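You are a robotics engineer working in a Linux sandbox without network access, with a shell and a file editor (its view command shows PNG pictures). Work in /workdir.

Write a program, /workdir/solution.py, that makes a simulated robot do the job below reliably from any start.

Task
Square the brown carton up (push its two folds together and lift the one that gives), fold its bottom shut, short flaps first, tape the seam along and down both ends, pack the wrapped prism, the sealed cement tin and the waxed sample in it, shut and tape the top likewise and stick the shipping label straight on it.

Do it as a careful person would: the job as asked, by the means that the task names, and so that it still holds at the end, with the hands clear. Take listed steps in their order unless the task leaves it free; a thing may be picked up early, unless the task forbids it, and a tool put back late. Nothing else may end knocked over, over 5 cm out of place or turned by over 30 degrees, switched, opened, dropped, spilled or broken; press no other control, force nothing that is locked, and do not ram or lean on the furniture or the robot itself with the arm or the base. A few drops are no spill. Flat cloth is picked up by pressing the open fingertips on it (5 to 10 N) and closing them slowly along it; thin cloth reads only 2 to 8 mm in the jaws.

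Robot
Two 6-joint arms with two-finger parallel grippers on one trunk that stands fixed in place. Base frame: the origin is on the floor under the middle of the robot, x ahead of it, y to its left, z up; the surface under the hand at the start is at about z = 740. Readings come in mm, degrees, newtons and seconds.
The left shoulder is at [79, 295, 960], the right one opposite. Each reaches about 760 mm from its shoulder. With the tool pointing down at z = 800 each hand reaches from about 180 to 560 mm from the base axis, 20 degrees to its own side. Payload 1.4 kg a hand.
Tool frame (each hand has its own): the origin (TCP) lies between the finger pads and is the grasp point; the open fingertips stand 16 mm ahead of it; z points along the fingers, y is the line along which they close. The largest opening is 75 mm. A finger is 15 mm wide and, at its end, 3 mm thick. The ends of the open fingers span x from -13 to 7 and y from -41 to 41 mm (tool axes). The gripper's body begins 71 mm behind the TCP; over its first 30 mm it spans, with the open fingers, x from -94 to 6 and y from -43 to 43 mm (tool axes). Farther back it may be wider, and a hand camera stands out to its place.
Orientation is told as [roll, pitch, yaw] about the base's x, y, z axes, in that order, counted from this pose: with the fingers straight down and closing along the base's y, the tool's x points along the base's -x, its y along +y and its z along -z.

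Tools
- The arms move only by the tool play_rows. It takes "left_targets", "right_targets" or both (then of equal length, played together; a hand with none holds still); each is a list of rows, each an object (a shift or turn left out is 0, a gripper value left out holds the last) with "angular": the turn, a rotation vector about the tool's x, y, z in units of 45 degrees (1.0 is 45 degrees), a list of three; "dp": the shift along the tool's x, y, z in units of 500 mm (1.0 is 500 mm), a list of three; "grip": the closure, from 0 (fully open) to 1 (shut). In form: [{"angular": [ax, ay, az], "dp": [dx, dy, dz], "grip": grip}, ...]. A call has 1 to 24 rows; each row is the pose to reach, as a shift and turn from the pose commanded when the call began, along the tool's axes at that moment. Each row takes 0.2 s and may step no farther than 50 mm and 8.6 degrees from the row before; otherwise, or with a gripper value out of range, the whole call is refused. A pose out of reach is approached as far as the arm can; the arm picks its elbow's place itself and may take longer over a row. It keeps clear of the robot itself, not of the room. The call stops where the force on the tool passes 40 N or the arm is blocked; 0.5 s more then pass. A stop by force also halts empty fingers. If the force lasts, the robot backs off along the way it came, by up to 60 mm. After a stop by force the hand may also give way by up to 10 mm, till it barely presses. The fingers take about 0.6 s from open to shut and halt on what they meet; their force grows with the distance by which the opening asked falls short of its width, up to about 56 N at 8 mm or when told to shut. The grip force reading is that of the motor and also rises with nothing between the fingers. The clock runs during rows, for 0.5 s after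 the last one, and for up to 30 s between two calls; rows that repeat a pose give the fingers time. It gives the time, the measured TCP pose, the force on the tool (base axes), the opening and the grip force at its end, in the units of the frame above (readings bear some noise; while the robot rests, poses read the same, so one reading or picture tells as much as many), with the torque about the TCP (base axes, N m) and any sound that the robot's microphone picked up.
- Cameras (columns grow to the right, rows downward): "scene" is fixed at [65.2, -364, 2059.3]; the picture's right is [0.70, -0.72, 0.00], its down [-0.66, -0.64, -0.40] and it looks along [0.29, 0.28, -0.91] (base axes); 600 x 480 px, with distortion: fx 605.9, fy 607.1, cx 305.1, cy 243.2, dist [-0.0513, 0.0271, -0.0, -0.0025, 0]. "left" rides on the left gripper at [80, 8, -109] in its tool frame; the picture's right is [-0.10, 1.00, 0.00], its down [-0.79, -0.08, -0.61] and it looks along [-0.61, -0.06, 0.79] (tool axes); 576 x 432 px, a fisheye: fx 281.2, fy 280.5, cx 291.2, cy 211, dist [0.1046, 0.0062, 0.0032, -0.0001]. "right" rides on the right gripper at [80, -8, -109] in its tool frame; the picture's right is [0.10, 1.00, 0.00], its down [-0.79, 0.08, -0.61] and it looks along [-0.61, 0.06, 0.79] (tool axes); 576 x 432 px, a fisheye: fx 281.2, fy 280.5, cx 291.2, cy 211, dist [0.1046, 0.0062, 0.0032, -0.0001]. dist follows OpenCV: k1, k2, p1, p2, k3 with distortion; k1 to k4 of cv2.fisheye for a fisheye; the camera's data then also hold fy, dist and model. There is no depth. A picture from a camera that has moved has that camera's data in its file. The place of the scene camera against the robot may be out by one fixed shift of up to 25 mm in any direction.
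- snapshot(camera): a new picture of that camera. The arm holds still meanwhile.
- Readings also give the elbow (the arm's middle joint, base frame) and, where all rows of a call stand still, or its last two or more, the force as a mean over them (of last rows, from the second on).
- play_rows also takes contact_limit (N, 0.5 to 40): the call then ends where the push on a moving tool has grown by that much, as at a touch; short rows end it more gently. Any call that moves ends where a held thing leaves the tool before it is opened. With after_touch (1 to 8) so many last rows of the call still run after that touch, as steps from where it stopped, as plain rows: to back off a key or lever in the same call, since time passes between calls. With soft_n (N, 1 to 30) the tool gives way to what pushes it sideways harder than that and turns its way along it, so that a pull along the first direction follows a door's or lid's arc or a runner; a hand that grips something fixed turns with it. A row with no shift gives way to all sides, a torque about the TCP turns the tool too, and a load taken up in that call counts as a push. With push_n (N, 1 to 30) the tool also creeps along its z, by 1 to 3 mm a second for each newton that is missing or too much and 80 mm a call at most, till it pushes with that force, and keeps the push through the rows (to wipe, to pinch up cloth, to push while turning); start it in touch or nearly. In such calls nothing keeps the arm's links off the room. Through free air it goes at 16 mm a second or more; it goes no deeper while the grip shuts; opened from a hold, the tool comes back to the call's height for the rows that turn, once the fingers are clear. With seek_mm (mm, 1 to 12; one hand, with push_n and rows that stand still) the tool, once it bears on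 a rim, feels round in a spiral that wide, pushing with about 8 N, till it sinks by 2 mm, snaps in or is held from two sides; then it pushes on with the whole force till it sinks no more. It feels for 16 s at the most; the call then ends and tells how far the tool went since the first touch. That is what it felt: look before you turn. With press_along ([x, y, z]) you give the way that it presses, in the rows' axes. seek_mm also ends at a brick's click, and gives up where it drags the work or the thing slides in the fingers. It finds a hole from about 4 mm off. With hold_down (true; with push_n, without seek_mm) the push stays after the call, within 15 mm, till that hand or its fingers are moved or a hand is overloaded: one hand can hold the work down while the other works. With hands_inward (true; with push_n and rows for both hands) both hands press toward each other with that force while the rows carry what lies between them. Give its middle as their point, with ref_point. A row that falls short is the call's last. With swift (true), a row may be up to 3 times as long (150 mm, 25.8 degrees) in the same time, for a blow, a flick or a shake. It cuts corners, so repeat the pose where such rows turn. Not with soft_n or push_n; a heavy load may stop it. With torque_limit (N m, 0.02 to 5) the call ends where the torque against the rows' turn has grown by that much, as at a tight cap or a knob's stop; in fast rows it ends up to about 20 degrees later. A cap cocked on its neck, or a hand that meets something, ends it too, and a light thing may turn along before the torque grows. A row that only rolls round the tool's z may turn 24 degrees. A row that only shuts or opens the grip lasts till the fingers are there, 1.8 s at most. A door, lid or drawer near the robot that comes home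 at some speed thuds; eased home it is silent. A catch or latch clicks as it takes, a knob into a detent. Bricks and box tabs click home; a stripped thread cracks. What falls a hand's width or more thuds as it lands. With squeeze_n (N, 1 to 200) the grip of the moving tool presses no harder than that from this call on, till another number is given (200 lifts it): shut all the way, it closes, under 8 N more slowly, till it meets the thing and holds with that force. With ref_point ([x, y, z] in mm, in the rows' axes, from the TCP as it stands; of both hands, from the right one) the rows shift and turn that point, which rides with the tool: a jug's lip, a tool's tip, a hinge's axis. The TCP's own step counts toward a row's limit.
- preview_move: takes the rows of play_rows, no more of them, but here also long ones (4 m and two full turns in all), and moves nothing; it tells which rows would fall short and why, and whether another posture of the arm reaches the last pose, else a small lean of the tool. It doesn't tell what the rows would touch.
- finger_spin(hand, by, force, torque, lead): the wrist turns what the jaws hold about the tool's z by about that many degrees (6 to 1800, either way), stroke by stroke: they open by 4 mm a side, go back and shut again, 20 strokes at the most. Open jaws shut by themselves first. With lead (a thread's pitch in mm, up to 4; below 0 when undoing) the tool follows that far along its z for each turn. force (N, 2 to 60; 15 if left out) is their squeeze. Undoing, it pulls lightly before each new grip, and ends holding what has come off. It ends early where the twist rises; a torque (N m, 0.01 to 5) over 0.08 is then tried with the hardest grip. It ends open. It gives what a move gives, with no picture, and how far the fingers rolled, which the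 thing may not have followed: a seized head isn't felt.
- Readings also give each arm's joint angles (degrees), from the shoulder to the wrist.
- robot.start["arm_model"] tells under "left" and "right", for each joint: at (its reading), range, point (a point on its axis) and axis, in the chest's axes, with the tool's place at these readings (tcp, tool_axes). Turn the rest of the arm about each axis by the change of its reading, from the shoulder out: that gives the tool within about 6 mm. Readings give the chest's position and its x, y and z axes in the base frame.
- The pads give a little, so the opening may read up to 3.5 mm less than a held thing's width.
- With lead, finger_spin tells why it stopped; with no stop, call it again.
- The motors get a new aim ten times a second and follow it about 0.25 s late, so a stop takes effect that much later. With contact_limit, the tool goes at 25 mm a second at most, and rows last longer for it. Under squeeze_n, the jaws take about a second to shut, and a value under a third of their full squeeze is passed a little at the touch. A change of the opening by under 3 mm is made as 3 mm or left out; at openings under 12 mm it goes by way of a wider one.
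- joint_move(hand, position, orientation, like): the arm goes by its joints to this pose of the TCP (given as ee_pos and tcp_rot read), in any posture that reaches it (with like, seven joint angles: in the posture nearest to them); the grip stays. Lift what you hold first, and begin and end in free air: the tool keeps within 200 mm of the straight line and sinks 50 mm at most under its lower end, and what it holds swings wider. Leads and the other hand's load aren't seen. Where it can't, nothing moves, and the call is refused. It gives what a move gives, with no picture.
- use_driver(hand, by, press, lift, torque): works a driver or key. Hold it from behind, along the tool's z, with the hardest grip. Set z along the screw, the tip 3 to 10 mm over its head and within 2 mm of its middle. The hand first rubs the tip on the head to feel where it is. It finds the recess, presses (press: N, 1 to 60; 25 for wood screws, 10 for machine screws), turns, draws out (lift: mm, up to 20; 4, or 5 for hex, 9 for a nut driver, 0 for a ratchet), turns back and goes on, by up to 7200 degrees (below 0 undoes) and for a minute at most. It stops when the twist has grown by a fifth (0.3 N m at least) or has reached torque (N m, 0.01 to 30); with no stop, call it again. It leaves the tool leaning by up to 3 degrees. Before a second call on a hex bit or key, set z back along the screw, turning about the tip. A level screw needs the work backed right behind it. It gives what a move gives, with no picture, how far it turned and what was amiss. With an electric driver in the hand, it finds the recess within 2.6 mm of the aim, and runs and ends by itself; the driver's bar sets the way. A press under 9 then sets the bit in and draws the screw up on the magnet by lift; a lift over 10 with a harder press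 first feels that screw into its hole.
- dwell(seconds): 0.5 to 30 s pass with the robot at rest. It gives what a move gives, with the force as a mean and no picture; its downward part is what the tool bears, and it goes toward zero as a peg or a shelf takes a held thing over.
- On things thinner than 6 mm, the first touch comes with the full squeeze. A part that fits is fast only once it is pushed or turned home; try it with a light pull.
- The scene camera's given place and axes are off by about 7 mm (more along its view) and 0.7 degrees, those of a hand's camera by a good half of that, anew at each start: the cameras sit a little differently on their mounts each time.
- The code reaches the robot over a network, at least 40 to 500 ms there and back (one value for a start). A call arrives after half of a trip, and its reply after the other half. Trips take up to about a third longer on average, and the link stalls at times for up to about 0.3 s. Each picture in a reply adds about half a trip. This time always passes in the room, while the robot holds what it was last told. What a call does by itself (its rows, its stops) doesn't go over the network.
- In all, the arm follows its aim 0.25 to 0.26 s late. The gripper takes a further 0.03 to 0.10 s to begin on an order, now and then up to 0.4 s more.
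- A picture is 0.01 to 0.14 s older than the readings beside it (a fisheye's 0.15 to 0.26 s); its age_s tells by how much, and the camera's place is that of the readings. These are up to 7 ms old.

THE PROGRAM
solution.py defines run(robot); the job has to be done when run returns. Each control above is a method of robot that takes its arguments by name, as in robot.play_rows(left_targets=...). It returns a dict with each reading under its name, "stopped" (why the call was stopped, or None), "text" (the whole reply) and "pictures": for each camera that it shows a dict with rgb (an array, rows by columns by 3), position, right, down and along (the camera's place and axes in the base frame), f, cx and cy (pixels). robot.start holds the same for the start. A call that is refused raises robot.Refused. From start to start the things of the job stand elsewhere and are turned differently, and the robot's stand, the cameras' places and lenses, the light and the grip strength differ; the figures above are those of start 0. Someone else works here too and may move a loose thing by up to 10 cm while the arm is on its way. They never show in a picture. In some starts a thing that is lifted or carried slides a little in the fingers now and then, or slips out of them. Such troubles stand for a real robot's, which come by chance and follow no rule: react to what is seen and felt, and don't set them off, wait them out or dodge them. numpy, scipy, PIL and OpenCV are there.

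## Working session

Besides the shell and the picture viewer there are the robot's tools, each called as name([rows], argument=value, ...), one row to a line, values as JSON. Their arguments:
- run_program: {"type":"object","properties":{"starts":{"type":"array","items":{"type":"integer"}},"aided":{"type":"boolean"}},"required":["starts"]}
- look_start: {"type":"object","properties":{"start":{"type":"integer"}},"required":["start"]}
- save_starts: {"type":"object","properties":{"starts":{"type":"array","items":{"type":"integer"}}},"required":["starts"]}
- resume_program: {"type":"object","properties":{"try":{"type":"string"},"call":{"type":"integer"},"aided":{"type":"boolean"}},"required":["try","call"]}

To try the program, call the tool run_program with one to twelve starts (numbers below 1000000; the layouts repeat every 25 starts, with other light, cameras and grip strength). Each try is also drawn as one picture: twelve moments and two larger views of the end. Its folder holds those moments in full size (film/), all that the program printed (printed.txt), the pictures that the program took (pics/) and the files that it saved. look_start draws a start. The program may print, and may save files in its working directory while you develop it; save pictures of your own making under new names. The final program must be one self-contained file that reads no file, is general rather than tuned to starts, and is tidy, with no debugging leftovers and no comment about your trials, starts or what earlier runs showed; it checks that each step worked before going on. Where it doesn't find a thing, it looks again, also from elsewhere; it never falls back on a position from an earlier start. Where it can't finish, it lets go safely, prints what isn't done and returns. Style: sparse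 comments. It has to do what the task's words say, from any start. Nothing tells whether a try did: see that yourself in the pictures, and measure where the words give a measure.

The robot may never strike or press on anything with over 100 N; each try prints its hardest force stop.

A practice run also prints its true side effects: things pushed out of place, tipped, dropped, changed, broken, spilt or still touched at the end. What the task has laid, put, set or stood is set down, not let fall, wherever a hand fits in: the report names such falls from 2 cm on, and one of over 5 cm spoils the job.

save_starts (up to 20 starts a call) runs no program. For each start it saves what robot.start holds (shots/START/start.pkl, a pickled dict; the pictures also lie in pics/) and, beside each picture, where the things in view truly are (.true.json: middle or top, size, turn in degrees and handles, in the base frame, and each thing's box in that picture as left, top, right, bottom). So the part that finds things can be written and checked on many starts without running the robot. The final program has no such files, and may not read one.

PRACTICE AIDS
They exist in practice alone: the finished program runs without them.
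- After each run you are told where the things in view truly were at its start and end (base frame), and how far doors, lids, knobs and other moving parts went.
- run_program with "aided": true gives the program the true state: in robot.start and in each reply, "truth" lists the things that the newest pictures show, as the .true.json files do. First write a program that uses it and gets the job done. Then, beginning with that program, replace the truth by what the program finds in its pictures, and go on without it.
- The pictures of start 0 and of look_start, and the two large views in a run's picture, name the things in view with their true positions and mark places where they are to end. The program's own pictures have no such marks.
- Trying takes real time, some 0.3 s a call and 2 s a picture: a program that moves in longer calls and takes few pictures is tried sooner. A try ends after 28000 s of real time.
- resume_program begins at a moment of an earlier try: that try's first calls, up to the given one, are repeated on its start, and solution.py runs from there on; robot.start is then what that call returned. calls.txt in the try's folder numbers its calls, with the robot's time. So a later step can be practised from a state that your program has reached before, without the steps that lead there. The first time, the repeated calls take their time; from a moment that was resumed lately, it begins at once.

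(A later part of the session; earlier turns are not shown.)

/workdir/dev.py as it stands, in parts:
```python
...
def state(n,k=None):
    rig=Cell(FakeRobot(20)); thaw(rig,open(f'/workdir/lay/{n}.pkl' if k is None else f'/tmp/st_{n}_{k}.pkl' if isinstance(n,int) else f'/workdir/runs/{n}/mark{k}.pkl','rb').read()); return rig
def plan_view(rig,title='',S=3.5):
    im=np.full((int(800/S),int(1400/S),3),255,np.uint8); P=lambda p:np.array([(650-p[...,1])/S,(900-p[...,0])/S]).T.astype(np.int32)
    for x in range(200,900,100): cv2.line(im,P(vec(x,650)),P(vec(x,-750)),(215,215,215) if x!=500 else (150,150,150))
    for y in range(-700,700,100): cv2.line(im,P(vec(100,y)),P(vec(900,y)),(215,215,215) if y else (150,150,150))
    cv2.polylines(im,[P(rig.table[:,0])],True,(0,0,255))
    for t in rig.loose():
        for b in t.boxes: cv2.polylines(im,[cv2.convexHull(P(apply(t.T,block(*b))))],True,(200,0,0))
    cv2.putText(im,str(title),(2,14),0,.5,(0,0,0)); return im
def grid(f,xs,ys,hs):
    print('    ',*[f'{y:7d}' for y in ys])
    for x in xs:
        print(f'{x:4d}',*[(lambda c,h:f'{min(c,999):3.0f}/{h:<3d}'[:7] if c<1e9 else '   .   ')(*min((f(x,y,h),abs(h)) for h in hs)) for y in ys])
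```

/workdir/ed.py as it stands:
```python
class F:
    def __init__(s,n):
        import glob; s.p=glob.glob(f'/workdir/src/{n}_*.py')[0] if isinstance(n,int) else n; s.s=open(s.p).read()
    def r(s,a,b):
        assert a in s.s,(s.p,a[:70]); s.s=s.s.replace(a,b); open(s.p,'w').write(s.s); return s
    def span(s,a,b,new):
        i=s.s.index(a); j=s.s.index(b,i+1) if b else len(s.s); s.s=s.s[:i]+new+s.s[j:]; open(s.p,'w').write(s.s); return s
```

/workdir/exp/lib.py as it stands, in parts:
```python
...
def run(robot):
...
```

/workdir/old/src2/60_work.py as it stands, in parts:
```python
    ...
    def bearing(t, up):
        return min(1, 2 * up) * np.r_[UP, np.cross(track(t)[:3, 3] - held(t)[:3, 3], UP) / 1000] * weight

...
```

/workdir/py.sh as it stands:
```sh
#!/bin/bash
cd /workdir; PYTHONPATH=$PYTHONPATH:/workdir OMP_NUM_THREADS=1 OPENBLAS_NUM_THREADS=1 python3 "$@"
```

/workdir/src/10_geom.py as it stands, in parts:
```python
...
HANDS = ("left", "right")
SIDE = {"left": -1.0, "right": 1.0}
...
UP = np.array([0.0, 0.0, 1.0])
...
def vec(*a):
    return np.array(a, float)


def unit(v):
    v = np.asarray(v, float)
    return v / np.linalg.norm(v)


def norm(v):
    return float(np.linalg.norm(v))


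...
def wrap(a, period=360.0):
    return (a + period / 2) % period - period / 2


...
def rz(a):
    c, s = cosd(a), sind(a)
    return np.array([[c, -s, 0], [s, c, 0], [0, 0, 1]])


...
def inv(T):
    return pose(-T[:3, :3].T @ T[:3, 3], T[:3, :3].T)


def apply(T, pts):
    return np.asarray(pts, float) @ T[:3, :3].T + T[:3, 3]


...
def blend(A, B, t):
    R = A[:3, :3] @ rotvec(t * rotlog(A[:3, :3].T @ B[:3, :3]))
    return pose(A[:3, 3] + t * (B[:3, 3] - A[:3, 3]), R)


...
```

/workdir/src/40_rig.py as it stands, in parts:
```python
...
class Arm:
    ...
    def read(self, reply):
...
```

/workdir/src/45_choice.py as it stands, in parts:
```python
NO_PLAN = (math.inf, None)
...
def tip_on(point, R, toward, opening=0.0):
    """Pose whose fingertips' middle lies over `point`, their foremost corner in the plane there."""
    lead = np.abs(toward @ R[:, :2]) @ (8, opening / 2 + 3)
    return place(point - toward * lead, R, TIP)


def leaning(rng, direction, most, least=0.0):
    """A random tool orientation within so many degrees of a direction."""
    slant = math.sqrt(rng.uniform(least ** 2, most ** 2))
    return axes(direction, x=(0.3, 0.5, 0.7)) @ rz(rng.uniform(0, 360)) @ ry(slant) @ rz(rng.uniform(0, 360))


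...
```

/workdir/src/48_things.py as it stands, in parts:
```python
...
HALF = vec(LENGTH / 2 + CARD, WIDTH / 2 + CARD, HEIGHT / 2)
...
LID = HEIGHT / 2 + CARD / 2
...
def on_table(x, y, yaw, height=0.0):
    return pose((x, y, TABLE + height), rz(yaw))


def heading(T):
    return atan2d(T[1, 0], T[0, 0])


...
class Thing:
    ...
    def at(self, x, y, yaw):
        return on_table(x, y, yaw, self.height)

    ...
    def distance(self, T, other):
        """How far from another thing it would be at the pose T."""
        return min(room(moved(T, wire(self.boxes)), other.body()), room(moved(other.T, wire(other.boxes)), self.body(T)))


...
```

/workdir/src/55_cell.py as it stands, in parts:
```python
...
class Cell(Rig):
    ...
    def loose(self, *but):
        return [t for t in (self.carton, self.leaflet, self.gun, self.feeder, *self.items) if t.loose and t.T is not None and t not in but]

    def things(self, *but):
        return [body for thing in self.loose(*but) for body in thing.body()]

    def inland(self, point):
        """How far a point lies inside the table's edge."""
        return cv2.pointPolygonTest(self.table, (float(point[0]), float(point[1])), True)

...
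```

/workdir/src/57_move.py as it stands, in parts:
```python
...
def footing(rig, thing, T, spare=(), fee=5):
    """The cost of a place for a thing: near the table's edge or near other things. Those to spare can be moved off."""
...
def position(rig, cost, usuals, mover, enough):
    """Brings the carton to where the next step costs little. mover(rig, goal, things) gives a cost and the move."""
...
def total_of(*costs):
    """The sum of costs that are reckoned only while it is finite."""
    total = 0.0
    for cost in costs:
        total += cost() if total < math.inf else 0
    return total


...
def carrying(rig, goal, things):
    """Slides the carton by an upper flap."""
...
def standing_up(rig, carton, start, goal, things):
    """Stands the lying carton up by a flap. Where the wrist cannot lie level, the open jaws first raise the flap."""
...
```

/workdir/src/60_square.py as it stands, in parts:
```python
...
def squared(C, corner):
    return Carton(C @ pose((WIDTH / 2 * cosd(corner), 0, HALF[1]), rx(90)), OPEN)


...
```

run_program(starts=[142,144,145,146,147,148])

```text
start 142: the program ran to its end; ended at 1267 s after 547 calls; force stops 0; side effects: none; picture: runs/148_start142/film.png
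truly, at the start (base frame, mm): wrapped prism middle [342.0, 297.0, 760.0], turned -92.0 degrees; brown carton inside top [418.0, 16.0, 818.0], turned -86.0 degrees; sealed cement tin middle [452.0, 189.0, 760.0], turned -76.0 degrees; waxed sample middle [432.0, 328.0, 760.0], turned 29.0 degrees; shipping label middle [562.0, 278.0, 815.0], turned -74.0 degrees; brown carton front bottom flap middle [374.0, 14.0, 742.0], turned to 0.0 degrees (shut 90.0, open 0.0); brown carton left bottom flap middle [375.0, 49.0, 748.0], turned to 0.0 degrees (shut 90.0, open 0.0); brown carton back bottom flap middle [383.0, -136.0, 751.0], turned to 0.0 degrees (shut 90.0, open 0.0); brown carton right bottom flap middle [389.0, -171.0, 744.0], turned to -0.0 degrees (shut 90.0, open 0.0); brown carton left wall middle [460.0, 54.0, 748.0], turned to 2.0 degrees (shut 90.0, open 0.0); brown carton back wall middle [472.0, -130.0, 751.0], turned to 178.0 degrees (shut 90.0, open 0.0); brown carton right wall middle [474.0, -166.0, 744.0], turned to 2.0 degrees (shut 90.0, open 0.0); brown carton left top flap middle [545.0, 59.0, 748.0], turned to 0.0 degrees (shut 90.0, open 0.0); label feeder middle [587.0, 285.0, 777.0], turned -74.0 degrees; brown carton front top flap middle [551.0, 25.0, 742.0], turned to 0.0 degrees (shut 90.0, open 0.0); brown carton back top flap middle [560.0, -125.0, 751.0], turned to 0.0 degrees (shut 90.0, open 0.0)
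truly, at the end (base frame, mm): brown carton middle [462.0, -203.0, 792.0], turned 101.0 degrees; shipping label middle [513.0, -188.0, 845.0], turned -169.0 degrees; label feeder middle [587.0, 285.0, 777.0], turned -73.0 degrees
truly, parts that move: brown carton front bottom flap turns from 90 (shut) to 0 (open) degrees: 0 at the start, -0.5 to 90.3 on the way, 90 at the end; brown carton left bottom flap turns from 90 (shut) to 0 (open) degrees: 0 at the start, -0.1 to 135.9 on the way, 89.7 at the end; brown carton back bottom flap turns from 90 (shut) to 0 (open) degrees: 0 at the start, -1.2 to 90.3 on the way, 90 at the end; brown carton right bottom flap turns from 90 (shut) to 0 (open) degrees: -0 at the start, -0.1 to 141.4 on the way, 89.7 at the end; brown carton left wall turns from 90 (shut) to 0 (open) degrees: 2 at the start, 2 to 135 on the way, 89.3 at the end; brown carton back wall turns from 90 (shut) to 0 (open) degrees: 178 at the start, 45 to 178 on the way, 90.7 at the end; brown carton right wall turns from 90 (shut) to 0 (open) degrees: 2 at the start, 2 to 135 on the way, 89.3 at the end; brown carton left top flap turns from 90 (shut) to 0 (open) degrees: 0 at the start, 0 to 124.1 on the way, 89.9 at the end
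done

start 144: the program ran to its end; ended at 1329 s after 548 calls; force stops 0; side effects: none; picture: runs/148_start144/film.png
truly, at the start (base frame, mm): brown carton middle [497.0, 6.0, 742.0], turned -96.0 degrees; wrapped prism middle [327.0, 183.0, 760.0], turned -85.0 degrees; brown carton inside top [453.0, 11.0, 818.0], turned -96.0 degrees; sealed cement tin middle [416.0, 201.0, 760.0], turned 142.0 degrees; waxed sample middle [340.0, 338.0, 760.0], turned -47.0 degrees; shipping label middle [569.0, 245.0, 815.0], turned -63.0 degrees; brown carton back bottom flap middle [393.0, -133.0, 751.0], turned to 0.0 degrees (shut 90.0, open 0.0); brown carton front bottom flap middle [409.0, 16.0, 742.0], turned to 0.0 degrees (shut 90.0, open 0.0); brown carton left bottom flap middle [417.0, 50.0, 748.0], turned to 0.0 degrees (shut 90.0, open 0.0); brown carton back wall middle [481.0, -143.0, 751.0], turned to 178.0 degrees (shut 90.0, open 0.0); brown carton left wall middle [501.0, 41.0, 748.0], turned to 2.0 degrees (shut 90.0, open 0.0); label feeder middle [593.0, 256.0, 777.0], turned -63.0 degrees; brown carton back top flap middle [569.0, -153.0, 751.0], turned to 0.0 degrees (shut 90.0, open 0.0); brown carton front top flap middle [586.0, -4.0, 742.0], turned to 0.0 degrees (shut 90.0, open 0.0); brown carton left top flap middle [586.0, 32.0, 748.0], turned to 0.0 degrees (shut 90.0, open 0.0)
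truly, at the end (base frame, mm): brown carton middle [448.0, -203.0, 792.0], turned 105.0 degrees; shipping label middle [550.0, -174.0, 845.0], turned -164.0 degrees; brown carton front top flap middle [485.0, -193.0, 843.0], turned to 90.2 degrees (shut 90.0, open 0.0); brown carton left top flap middle [541.0, -254.0, 839.0], turned to 90.0 degrees (shut 90.0, open 0.0); brown carton left wall middle [552.0, -291.0, 792.0], turned to 89.9 degrees (shut 90.0, open 0.0); red tape gun middle [565.0, -416.0, 769.0], turned 16.0 degrees; label feeder middle [593.0, 256.0, 777.0], turned -63.0 degrees; brown carton back top flap middle [559.0, -173.0, 843.0], turned to 90.3 degrees (shut 90.0, open 0.0); brown carton right top flap middle [502.0, -112.0, 839.0], turned to 90.0 degrees (shut 90.0, open 0.0)
truly, parts that move: brown carton back bottom flap turns from 90 (shut) to 0 (open) degrees: 0 at the start, -1.8 to 90.3 on the way, 90 at the end; brown carton front bottom flap turns from 90 (shut) to 0 (open) degrees: 0 at the start, 0 to 90.3 on the way, 90 at the end; brown carton left bottom flap turns from 90 (shut) to 0 (open) degrees: 0 at the start, -0.2 to 140 on the way, 89.7 at the end; brown carton back wall turns from 90 (shut) to 0 (open) degrees: 178 at the start, 45 to 178 on the way, 90.1 at the end; brown carton left wall turns from 90 (shut) to 0 (open) degrees: 2 at the start, 2 to 135 on the way, 89.9 at the end; brown carton back top flap turns from 90 (shut) to 0 (open) degrees: 0 at the start, -1.5 to 90.3 on the way, 90.3 at the end; brown carton front top flap turns from 90 (shut) to 0 (open) degrees: 0 at the start, -1.6 to 90.3 on the way, 90.2 at the end; brown carton left top flap turns from 90 (shut) to 0 (open) degrees: 0 at the start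, -4 to 126.3 on the way, 90 at the end
done

start 145: the program ran to its end; ended at 1215 s after 577 calls; force stops 0; side effects: none; picture: runs/148_start145/film.png
truly, at the start (base frame, mm): brown carton middle [463.0, -23.0, 742.0], turned -74.0 degrees; wrapped prism middle [385.0, 274.0, 760.0], turned -79.0 degrees; brown carton inside top [420.0, -35.0, 818.0], turned -74.0 degrees; sealed cement tin middle [476.0, 202.0, 760.0], turned -155.0 degrees; waxed sample middle [526.0, 292.0, 760.0], turned -165.0 degrees; shipping label middle [624.0, 200.0, 815.0], turned -95.0 degrees; brown carton left bottom flap middle [371.0, -13.0, 748.0], turned to 0.0 degrees (shut 90.0, open 0.0); brown carton front bottom flap middle [377.0, -48.0, 742.0], turned to 0.0 degrees (shut 90.0, open 0.0); brown carton left wall middle [453.0, 11.0, 748.0], turned to 2.0 degrees (shut 90.0, open 0.0); brown carton back bottom flap middle [419.0, -191.0, 751.0], turned to 0.0 degrees (shut 90.0, open 0.0); brown carton back wall middle [505.0, -167.0, 751.0], turned to 178.0 degrees (shut 90.0, open 0.0); brown carton left top flap middle [534.0, 35.0, 748.0], turned to 0.0 degrees (shut 90.0, open 0.0); brown carton front top flap middle [548.0, 2.0, 742.0], turned to 0.0 degrees (shut 90.0, open 0.0); label feeder middle [650.0, 198.0, 777.0], turned -95.0 degrees; brown carton back top flap middle [590.0, -142.0, 751.0], turned to 0.0 degrees (shut 90.0, open 0.0)
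truly, at the end (base frame, mm): brown carton middle [424.0, -233.0, 792.0], turned 99.0 degrees; shipping label middle [479.0, -221.0, 845.0], turned -170.0 degrees; brown carton left top flap middle [511.0, -293.0, 839.0], turned to 90.0 degrees (shut 90.0, open 0.0); brown carton front top flap middle [462.0, -227.0, 843.0], turned to 90.3 degrees (shut 90.0, open 0.0); brown carton left wall middle [517.0, -331.0, 792.0], turned to 88.9 degrees (shut 90.0, open 0.0); brown carton back top flap middle [538.0, -213.0, 843.0], turned to 90.2 degrees (shut 90.0, open 0.0); brown carton right top flap middle [489.0, -147.0, 839.0], turned to 90.0 degrees (shut 90.0, open 0.0); brown carton back wall middle [576.0, -207.0, 792.0], turned to 91.1 degrees (shut 90.0, open 0.0); brown carton right wall middle [483.0, -110.0, 792.0], turned to 88.9 degrees (shut 90.0, open 0.0)
truly, parts that move: brown carton left bottom flap turns from 90 (shut) to 0 (open) degrees: 0 at the start, 0 to 141.7 on the way, 89.7 at the end; brown carton front bottom flap turns from 90 (shut) to 0 (open) degrees: 0 at the start, -0.4 to 90.3 on the way, 90 at the end; brown carton left wall turns from 90 (shut) to 0 (open) degrees: 2 at the start, 2 to 135 on the way, 88.9 at the end; brown carton back bottom flap turns from 90 (shut) to 0 (open) degrees: 0 at the start, -2.3 to 90.3 on the way, 90 at the end; brown carton back wall turns from 90 (shut) to 0 (open) degrees: 178 at the start, 45 to 178 on the way, 91.1 at the end; brown carton left top flap turns from 90 (shut) to 0 (open) degrees: 0 at the start, 0 to 124.7 on the way, 90 at the end; brown carton front top flap turns from 90 (shut) to 0 (open) degrees: 0 at the start, -1.6 to 90.3 on the way, 90.3 at the end; brown carton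 back top flap turns from 90 (shut) to 0 (open) degrees: 0 at the start, -0.6 to 90.3 on the way, 90.2 at the end
setback: the tape gun has been held up
done

start 146: the program ran to its end; ended at 545 s after 170 calls; force stops 0; side effects: none; picture: runs/148_start146/film.png
truly, at the start (base frame, mm): brown carton middle [467.0, -141.0, 742.0], turned -103.0 degrees; wrapped prism middle [320.0, 113.0, 760.0], turned 85.0 degrees; brown carton inside top [424.0, -132.0, 818.0], turned -103.0 degrees; sealed cement tin middle [401.0, 42.0, 760.0], turned -87.0 degrees; waxed sample middle [513.0, 201.0, 760.0], turned 108.0 degrees; shipping label middle [539.0, 83.0, 815.0], turned -87.0 degrees; brown carton front bottom flap middle [380.0, -122.0, 742.0], turned to 0.0 degrees (shut 90.0, open 0.0); brown carton left bottom flap middle [392.0, -88.0, 748.0], turned to 0.0 degrees (shut 90.0, open 0.0); brown carton back bottom flap middle [347.0, -268.0, 751.0], turned to 0.0 degrees (shut 90.0, open 0.0); brown carton left wall middle [475.0, -107.0, 748.0], turned to 2.0 degrees (shut 90.0, open 0.0); brown carton back wall middle [434.0, -288.0, 751.0], turned to 178.0 degrees (shut 90.0, open 0.0); label feeder middle [565.0, 84.0, 777.0], turned -87.0 degrees; brown carton left top flap middle [558.0, -126.0, 748.0], turned to 0.0 degrees (shut 90.0, open 0.0); brown carton front top flap middle [554.0, -161.0, 742.0], turned to 0.0 degrees (shut 90.0, open 0.0); brown carton back top flap middle [521.0, -307.0, 751.0], turned to 0.0 degrees (shut 90.0, open 0.0)
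truly, at the end (base frame, mm): brown carton middle [385.0, -111.0, 742.0], turned -76.0 degrees; wrapped prism middle [342.0, 330.0, 760.0], turned 81.0 degrees; sealed cement tin middle [432.0, 281.0, 760.0], turned -81.0 degrees; waxed sample middle [513.0, 201.0, 760.0], turned 108.0 degrees; shipping label middle [539.0, 83.0, 815.0], turned -87.0 degrees; brown carton right bottom flap middle [330.0, -238.0, 819.0], turned to -0.0 degrees (shut 90.0, open 0.0); red tape gun middle [482.0, -536.0, 769.0], turned 13.0 degrees; brown carton right wall middle [412.0, -217.0, 819.0], turned to 92.2 degrees (shut 90.0, open 0.0); brown carton back bottom flap middle [298.0, -127.0, 895.0], turned to 0.0 degrees (shut 90.0, open 0.0); brown carton left wall middle [357.0, 0.0, 819.0], turned to 92.2 degrees (shut 90.0, open 0.0); brown carton left top flap middle [440.0, 21.0, 819.0], turned to 0.1 degrees (shut 90.0, open 0.0)
truly, parts that move: brown carton front bottom flap turns from 90 (shut) to 0 (open) degrees: 0 at the start, 0 to 0.2 on the way, 0.2 at the end; brown carton left bottom flap turns from 90 (shut) to 0 (open) degrees: 0 at the start, 0 to 0 on the way, 0 at the end; brown carton back bottom flap turns from 90 (shut) to 0 (open) degrees: 0 at the start, 0 to 0 on the way, 0 at the end; brown carton left wall turns from 90 (shut) to 0 (open) degrees: 2 at the start, 2 to 135 on the way, 92.2 at the end; brown carton back wall turns from 90 (shut) to 0 (open) degrees: 178 at the start, 45 to 178 on the way, 87.8 at the end; brown carton left top flap turns from 90 (shut) to 0 (open) degrees: 0 at the start, 0 to 0.1 on the way, 0.1 at the end; brown carton front top flap turns from 90 (shut) to 0 (open) degrees: 0 at the start, 0 to 0 on the way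, 0 at the end; brown carton back top flap turns from 90 (shut) to 0 (open) degrees: 0 at the start, 0 to 0 on the way, 0 at the end
setback: the carton is out of reach
setback: the carton is out of reach
setback: the carton is out of reach
setback: the carton is out of reach
setback: the carton is out of reach
setback: the carton is out of reach
setback: the carton is out of reach
setback: the carton is out of reach
setback: the carton is out of reach
not done: folding the short bottom flaps, folding the long bottom flaps, taping the bottom, turning the carton over, packing the prism, packing the tin, packing the sample, folding the short top flaps, folding the long top flaps, taping the top, sticking the label on, putting the tape gun back, taking the hands clear

start 147: the program ran to its end; ended at 1378 s after 568 calls; force stops 0; side effects: none; picture: runs/148_start147/film.png
truly, at the start (base frame, mm): brown carton middle [466.0, -32.0, 742.0], turned -47.0 degrees; wrapped prism middle [371.0, 231.0, 760.0], turned 96.0 degrees; brown carton inside top [433.0, -63.0, 818.0], turned -47.0 degrees; sealed cement tin middle [479.0, 165.0, 760.0], turned -169.0 degrees; waxed sample middle [452.0, 280.0, 760.0], turned 23.0 degrees; shipping label middle [584.0, 293.0, 815.0], turned -68.0 degrees; brown carton left bottom flap middle [380.0, -64.0, 748.0], turned to 0.0 degrees (shut 90.0, open 0.0); brown carton front bottom flap middle [401.0, -93.0, 742.0], turned to 0.0 degrees (shut 90.0, open 0.0); brown carton left wall middle [442.0, -7.0, 748.0], turned to 2.0 degrees (shut 90.0, open 0.0); brown carton left top flap middle [505.0, 51.0, 748.0], turned to 0.0 degrees (shut 90.0, open 0.0); brown carton front top flap middle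 [531.0, 28.0, 742.0], turned to 0.0 degrees (shut 90.0, open 0.0); brown carton back bottom flap middle [503.0, -203.0, 751.0], turned to 0.0 degrees (shut 90.0, open 0.0); label feeder middle [608.0, 303.0, 777.0], turned -68.0 degrees; brown carton back wall middle [568.0, -142.0, 751.0], turned to 178.0 degrees (shut 90.0, open 0.0); brown carton back top flap middle [633.0, -82.0, 751.0], turned to 0.0 degrees (shut 90.0, open 0.0)
truly, at the end (base frame, mm): brown carton middle [451.0, -195.0, 792.0], turned 106.0 degrees; shipping label middle [503.0, -180.0, 845.0], turned -164.0 degrees; brown carton front top flap middle [487.0, -185.0, 843.0], turned to 90.3 degrees (shut 90.0, open 0.0); brown carton left top flap middle [544.0, -244.0, 839.0], turned to 90.0 degrees (shut 90.0, open 0.0); brown carton left wall middle [555.0, -281.0, 792.0], turned to 89.2 degrees (shut 90.0, open 0.0); label feeder middle [608.0, 303.0, 777.0], turned -68.0 degrees; brown carton back top flap middle [561.0, -161.0, 843.0], turned to 90.2 degrees (shut 90.0, open 0.0); red tape gun middle [602.0, -361.0, 769.0], turned 29.0 degrees; brown carton right top flap middle [504.0, -102.0, 839.0], turned to 90.0 degrees (shut 90.0, open 0.0)
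truly, parts that move: brown carton left bottom flap turns from 90 (shut) to 0 (open) degrees: 0 at the start, -0.1 to 139.9 on the way, 89.7 at the end; brown carton front bottom flap turns from 90 (shut) to 0 (open) degrees: 0 at the start, -0.2 to 90.3 on the way, 90 at the end; brown carton left wall turns from 90 (shut) to 0 (open) degrees: 2 at the start, 2 to 135 on the way, 89.2 at the end; brown carton left top flap turns from 90 (shut) to 0 (open) degrees: 0 at the start, -1.1 to 127.2 on the way, 90 at the end; brown carton front top flap turns from 90 (shut) to 0 (open) degrees: 0 at the start, -1.4 to 90.3 on the way, 90.3 at the end; brown carton back bottom flap turns from 90 (shut) to 0 (open) degrees: 0 at the start, -3.9 to 90.3 on the way, 90 at the end; brown carton back wall turns from 90 (shut) to 0 (open) degrees: 178 at the start, 45 to 178 on the way, 90.8 at the end; brown carton back top flap turns from 90 (shut) to 0 (open) degrees: 0 at the start, -0.1 to 90.3 on the way, 90.2 at the end
setback: the wrapped prism is not where it was
done

start 148: the program ran to its end; ended at 1386 s after 578 calls; force stops 0; side effects: none; picture: runs/148_start148/film.png
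truly, at the start (base frame, mm): brown carton middle [448.0, -73.0, 742.0], turned -79.0 degrees; wrapped prism middle [404.0, 266.0, 760.0], turned -106.0 degrees; brown carton inside top [404.0, -82.0, 818.0], turned -79.0 degrees; sealed cement tin middle [500.0, 125.0, 760.0], turned 125.0 degrees; waxed sample middle [495.0, 237.0, 760.0], turned 56.0 degrees; shipping label middle [612.0, 160.0, 815.0], turned -103.0 degrees; brown carton left bottom flap middle [358.0, -55.0, 748.0], turned to 0.0 degrees (shut 90.0, open 0.0); brown carton front bottom flap middle [361.0, -91.0, 742.0], turned to 0.0 degrees (shut 90.0, open 0.0); brown carton left wall middle [441.0, -39.0, 748.0], turned to 2.0 degrees (shut 90.0, open 0.0); brown carton back bottom flap middle [390.0, -238.0, 751.0], turned to 0.0 degrees (shut 90.0, open 0.0); brown carton back wall middle [477.0, -221.0, 751.0], turned to 178.0 degrees (shut 90.0, open 0.0); brown carton left top flap middle [524.0, -23.0, 748.0], turned to 0.0 degrees (shut 90.0, open 0.0); brown carton front top flap middle [535.0, -56.0, 742.0], turned to 0.0 degrees (shut 90.0, open 0.0); brown carton back top flap middle [564.0, -203.0, 751.0], turned to 0.0 degrees (shut 90.0, open 0.0); label feeder middle [637.0, 154.0, 777.0], turned -103.0 degrees
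truly, at the end (base frame, mm): brown carton middle [494.0, -264.0, 792.0], turned 124.0 degrees; shipping label middle [536.0, -235.0, 845.0], turned -146.0 degrees; red tape gun middle [505.0, -496.0, 769.0], turned -18.0 degrees; brown carton front top flap middle [526.0, -243.0, 843.0], turned to 90.2 degrees (shut 90.0, open 0.0); brown carton left top flap middle [599.0, -283.0, 839.0], turned to 89.9 degrees (shut 90.0, open 0.0); brown carton right top flap middle [517.0, -160.0, 839.0], turned to 89.9 degrees (shut 90.0, open 0.0); brown carton left wall middle [620.0, -314.0, 792.0], turned to 89.9 degrees (shut 90.0, open 0.0); brown carton back top flap middle [590.0, -200.0, 843.0], turned to 90.2 degrees (shut 90.0, open 0.0); brown carton right wall middle [496.0, -128.0, 792.0], turned to 89.9 degrees (shut 90.0, open 0.0)
truly, parts that move: brown carton left bottom flap turns from 90 (shut) to 0 (open) degrees: 0 at the start, 0 to 139.6 on the way, 89.7 at the end; brown carton front bottom flap turns from 90 (shut) to 0 (open) degrees: 0 at the start, -0.5 to 90.3 on the way, 90 at the end; brown carton left wall turns from 90 (shut) to 0 (open) degrees: 2 at the start, 2 to 135 on the way, 89.9 at the end; brown carton back bottom flap turns from 90 (shut) to 0 (open) degrees: 0 at the start, -4.1 to 90.3 on the way, 90 at the end; brown carton back wall turns from 90 (shut) to 0 (open) degrees: 178 at the start, 45 to 178 on the way, 90.1 at the end; brown carton left top flap turns from 90 (shut) to 0 (open) degrees: 0 at the start, -2.1 to 125.2 on the way, 89.9 at the end; brown carton front top flap turns from 90 (shut) to 0 (open) degrees: 0 at the start, -1.5 to 90.3 on the way, 90.2 at the end; brown carton back top flap turns from 90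 (shut) to 0 (open) degrees: 0 at the start, -0.9 to 90.3 on the way, 90.2 at the end
setback: the waxed sample is not where it was
done
```

```bash
cd /workdir; sed -n '/^def dragging/,/^def pinch/p' src/57_move.py; cat > exp/s146.py <<'E'
exec(open('/workdir/dev.py').read())
def s146():
    rig=state('141_start121',3)
    rig.carton=squared(on_table(385,-111,-76),90)
    for it,p in zip(rig.items,[(342,330,81),(432,281,0),(513,201,0)]): it.T=it.at(*p)
    return rig
if __name__=='__main__':
    rig=s146(); c=rig.carton; fixed=rig.things(c,*rig.items)
    Image.fromarray(plan_view(rig,'',2.5)).save('/workdir/v/a.png')
    ground=lambda T: footing(rig,c,T,rig.items)
    print('inland',rig.inland(c.T[:3,3]),[ (t.name,round(c.distance(c.T,t))) for t in rig.loose(c,*rig.items)])
    print('drag in place',carrying(rig,c.T,fixed)[0])
    grid(lambda x,y,h: total_of(lambda: ground(c.at(x,y,h)),lambda: standing_up(rig,c,c.T,c.at(x,y,h),fixed)[0]),(360,400,440),(-220,-160,-100,-40),(-110,-90,-70))
E
./py.sh exp/s146.py
```

```text
def dragging(rig, goal, things):
    """Slides the carton, flat or shut, with a fingertip of each hand pressed on it."""
    carton, start, dice = rig.carton, rig.carton.T, rig.dice()
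    flat = isinstance(carton, Blank)
    press, spin = 13.0 if flat else 9.5 + carton.weight / 2, wrap(heading(goal) - heading(start))
    patches = ({"left": ((-60, 0, 6), (0, -105, 7)), "right": ((200, 0, 13), (120, -105, 13))} if flat
               else {h: ((SIDE[h] * 92, 0, LID), (SIDE[h] * 75, -60, LID)) for h in HANDS})

    def hold(spot, R, t, z=0.0):
        return tip_on(apply(blend(start, goal, t), spot) + UP * z, rz(spin * t) @ R, -UP)

    def options(h):
        best, worst = np.array(patches[h])
        for _ in range(700 if flat else 200):
            spot, R = best + (worst - best) * dice.random(3), leaning(dice, -UP, 42)
            way = functools.partial(hold, spot, R)
            yield norm(spot - best) / 15 + 8 * (1 + R[2, 2]), itertools.starmap(way, ((0, 30), (0, 0), (0.5, 0), (1, 0), (1, 30))), way

    def play(steps, rest=1):
        """Steps are (time along the way, height, share of the press, share of the pull). Gives how far the fingertips lag."""
        def pull(h, t):
            return unit((ways[h](t + 0.01) - ways[h](t))[:3, 3]) * 0.3 * (press + carton.weight / 2) + extra[h]

        rig.run({h: [ways[h](t, z) for t, z, _, _ in steps] for h in HANDS}, rest=rest,
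                push={h: [pull(h, t) * ahead - UP * press * down for t, _, down, ahead in steps] for h in HANDS})
        return {h: (apply(arm.goal, TIP) - apply(arm.now, TIP) + FLEX * pull(h, steps[-1][0]) * steps[-1][3]) * (1, 1, 0) for h, arm in rig.arm.items()}

    def move():
        for h in HANDS:
            rig.travel(h, ways[h](0, 30), rig.things(), opening=0)
        rig.watch(*HANDS)
        n = 2 + int(max(gap(ways[h](0), ways[h](1))[0] for h in HANDS) / 10)
        landed = play([(0, z, 0, 0) for z in (20, 12, 6, 2, 0)] + [(0, 0, 0.5, 0), (0, 0, 1, 0)], 2)
        for part in np.array_split(np.linspace(0, 1, n), 1 + n // 6) + [[1]] * 4:
            lags = play([(t, 0, 1, 1) for t in part])
            if part[-1] == 1 and max(norm(lags[h] - landed[h]) for h in HANDS) < 2.5:
                break
            extra.update({h: limited(extra[h] + 0.8 * arm.force_for(lags[h] - landed[h]), 6) for h, arm in rig.arm.items()})
        log("   dragged", *[f"{ints(lags[h] - landed[h])} {extra[h]}" for h in HANDS])  # dev
        play([(1, 0, 1, 0.5), (1, 0, 1, 0), (1, 0, 0.5, 0), (1, 0, 0, 0), (1, 12, 0, 0), (1, 30, 0, 0)])

    extra = dict.fromkeys(HANDS, np.zeros(3))
    cost, ways = choose_pair(rig, options, things)
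    return cost, ways and move


def pinch(B, side, along, slant, flip, angle=0.0, back=0.0, radius=63):
inland 139.44848579921293 [('leaflet', 158), ('tape gun', 256), ('label feeder', 14)]
drag in place inf
        -220    -160    -100     -40
 360    .       .       .       .   
 400    .       .       .       .   
 440    .       .       .       .   
```

View /workdir/v/a.png

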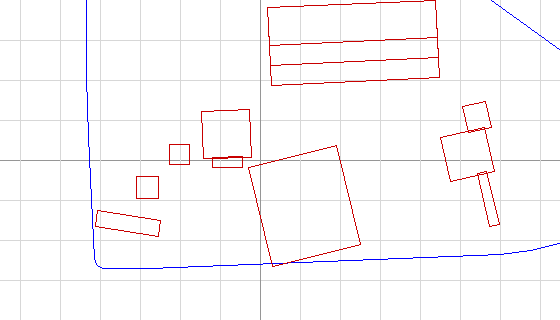

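```bash
cd /workdir && cat > /tmp/e.py <<'E'
from ed import F
F(57).r('''def dragging(rig, goal, things):
    """Slides the carton, flat or shut, with a fingertip of each hand pressed on it."""
    carton, start, dice = rig.carton, rig.carton.T, rig.dice()
    flat = isinstance(carton, Blank)
    press, spin = 13.0 if flat else 9.5 + carton.weight / 2, wrap(heading(goal) - heading(start))
    patches = ({"left": ((-60, 0, 6), (0, -105, 7)), "right": ((200, 0, 13), (120, -105, 13))} if flat
               else {h: ((SIDE[h] * 92, 0, LID), (SIDE[h] * 75, -60, LID)) for h in HANDS})

    def hold(spot, R, t, z=0.0):
        return tip_on(apply(blend(start, goal, t), spot) + UP * z, rz(spin * t) @ R, -UP)

    def options(h):
        best, worst = np.array(patches[h])
        for _ in range(700 if flat else 200):
            spot, R = best + (worst - best) * dice.random(3), leaning(dice, -UP, 42)
            way = functools.partial(hold, spot, R)
            yield norm(spot - best) / 15 + 8 * (1 + R[2, 2]), itertools.starmap(way, ((0, 30), (0, 0), (0.5, 0), (1, 0), (1, 30))), way

    def play(steps, rest=1):
        """Steps are (time along the way, height, share of the press, share of the pull). Gives how far the fingertips lag."""
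        def pull(h, t):
            return unit((ways[h](t + 0.01) - ways[h](t))[:3, 3]) * 0.3 * (press + carton.weight / 2) + extra[h]

        rig.run({h: [ways[h](t, z) for t, z, _, _ in steps] for h in HANDS}, rest=rest,
                push={h: [pull(h, t) * ahead - UP * press * down for t, _, down, ahead in steps] for h in HANDS})
''','''def bearing(carton, hand):
    """Where a fingertip can bear on the carton at best and at worst, and its force, in the carton's frame."""
    up = carton.T[2, :3]
    if isinstance(carton, Blank):
        return *np.array({"left": ((-60, 0, 6), (0, -105, 7)), "right": ((200, 0, 13), (120, -105, 13))}[hand]), -UP * 13
    if up[2] > 0.9:
        return vec(SIDE[hand] * 92, 0, LID), vec(SIDE[hand] * 75, -60, LID), -UP * (9.5 + carton.weight / 2)
    out = min((np.cross(up, UP), np.cross(UP, up)), key=lambda side: SIDE[hand] * carton.T[1, :3] @ side)
    return (out + 0.3 * up) * HALF, (out + 0.7 * up) * HALF, -out * 5


def dragging(rig, goal, things):
    """Slides the carton with a fingertip of each hand: on its top if it is flat or shut, against its sides if it lies."""
    carton, start, dice = rig.carton, rig.carton.T, rig.dice()
    spin, bearings = heading(goal @ inv(start)), {h: bearing(carton, h) for h in HANDS}

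    def press(h, t):
        return rz(spin * t) @ start[:3, :3] @ bearings[h][2]

    def hold(h, spot, R, t, off=0.0):
        inward = unit(press(h, t))
        return tip_on(apply(blend(start, goal, t), spot) - inward * off, rz(spin * t) @ R, inward)

    def options(h):
        (best, worst, _), inward = bearings[h], unit(press(h, 0))
        for _ in range(700 if isinstance(carton, Blank) else 200):
            spot, R = best + (worst - best) * dice.random(3), leaning(dice, unit(inward - 0.7 * UP), 42)
            way = functools.partial(hold, h, spot, R)
            if R[:, 2] @ inward > 0.55:
                yield norm(spot - best) / 15 + 8 * (1 - R[:, 2] @ inward), itertools.starmap(way, ((0, 30), (0, 0), (0.5, 0), (1, 0), (1, 30))), way

    def play(steps, rest=1):
        """Steps are (time along the way, distance off, share of the press, share of the pull). Gives how far the fingertips lag."""
        def pull(h, t):
            return unit((ways[h](t + 0.01) - ways[h](t))[:3, 3]) * 0.3 * (carton.weight / 2 - press(h, t)[2]) + extra[h]

        rig.run({h: [ways[h](t, off) for t, off, _, _ in steps] for h in HANDS}, rest=rest,
                push={h: [pull(h, t) * ahead + press(h, t) * firm for t, _, firm, ahead in steps] for h in HANDS})
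''')
F(57).r('''    return cost, None if grasp is None else move
''','''    if grasp is None:
        return dragging(rig, goal, things) if start[2, 2] < 0.9 else NO_PLAN
    return cost, move
''')
F(57).r('''    """Slides the carton by an upper flap."""''','''    """Slides the carton by an upper flap or, if it lies with its flaps out of reach, by its sides."""''')
E
PYTHONPATH=. python3 /tmp/e.py; cat > /tmp/a.py <<'E'
__name__='x'; exec(open('/workdir/exp/s146.py').read())
rig=s146(); c=rig.carton; fixed=rig.things(c,*rig.items); t=time.time()
print(carrying(rig,c.T,fixed)[0],time.time()-t)
class Stop(Exception): pass
def make_room(*a,**k): raise Stop
rng=np.random.default_rng(0)
for p in [(385,-111,-76),(370,-130,-60),(360,-160,-80),(400,-200,-50),(380,-120,-125)]:
    rig.carton=squared(on_table(*p),90); t=time.time()
    try: position(rig, short_cost, [(440, -30, -90)], carrying, 20)
    except Stop: print('  ok %.0f s'%(time.time()-t))
    except Trouble as e: print(e)
E
./py.sh /tmp/a.py; sed -n '/^def run/,$p' exp/lib.py | head -40; grep "^== [37] " runs/141_start121/log.txt
```

```text
3.1535690962245826 0.2731168270111084
position short_cost (385 -111 818 z->-166) here 999
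   goal (386 -114 -98) 40
   via (450 -118 818 z->157)
  ok 80 s
position short_cost (370 -130 818 z->-150) here 999
   goal (374 -104 -98) 29
  ok 18 s
position short_cost (360 -160 818 z->-170) here 999
   goal (386 -86 -98) 38
   via (381 -114 -93)
  ok 28 s
position short_cost (400 -200 818 z->-140) here 999
   goal (374 -86 -98) 21
  ok 16 s
position short_cost (380 -120 818 z->145) here 999
   goal (386 -86 -98) 17
  ok 16 s
def run(robot):
    rig=Cell(robot); first=0; DEV['aided']='truth' in robot.start; DEV['step']=0
    if 'SAVED' in globals():
        x=thaw(rig,zlib.decompress(base64.b64decode(SAVED))); first,DEV['n']=x['k'],x['n']
        if 'left_ee_pos' in robot.start:
            for a in rig.arm.values(): a.read(robot.start)
    try:
        if 'main' in globals(): main(rig)
        else:
          for k,(name,step) in list(enumerate(STEPS))[first:]:
            open(f'mark{k}.pkl','wb').write(freeze(rig,k=k,n=DEV['n'])); DEV['step']=k
            log(f"== {k} {name} #{DEV['n']} t{DEV['clock']:.0f} cpu{time.process_time():.0f}",*([f"th {truth_box(DEV['truth'])[1]:.0f}",flaps(DEV['truth'])] if k>2 and DEV['aided'] else []))
            if k>LAST: break
            if not attempt(rig,step): log('FAILED',name); attempt(rig,let_go); break
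          else: log('DONE',f"#{DEV['n']} t{DEV['clock']:.0f}")
    except Exception: log(traceback.format_exc()[-900:])
    open('views.z','wb').write(zlib.compress(pickle.dumps(DEV['views']),1))
== 3 folding the short bottom flaps #154 t306 cpu55 th 92 0 0 0 0/0 1 - 0
== 7 packing the prism #360 t763 cpu110 th 90 - - 90 -/- 1 1 0
```

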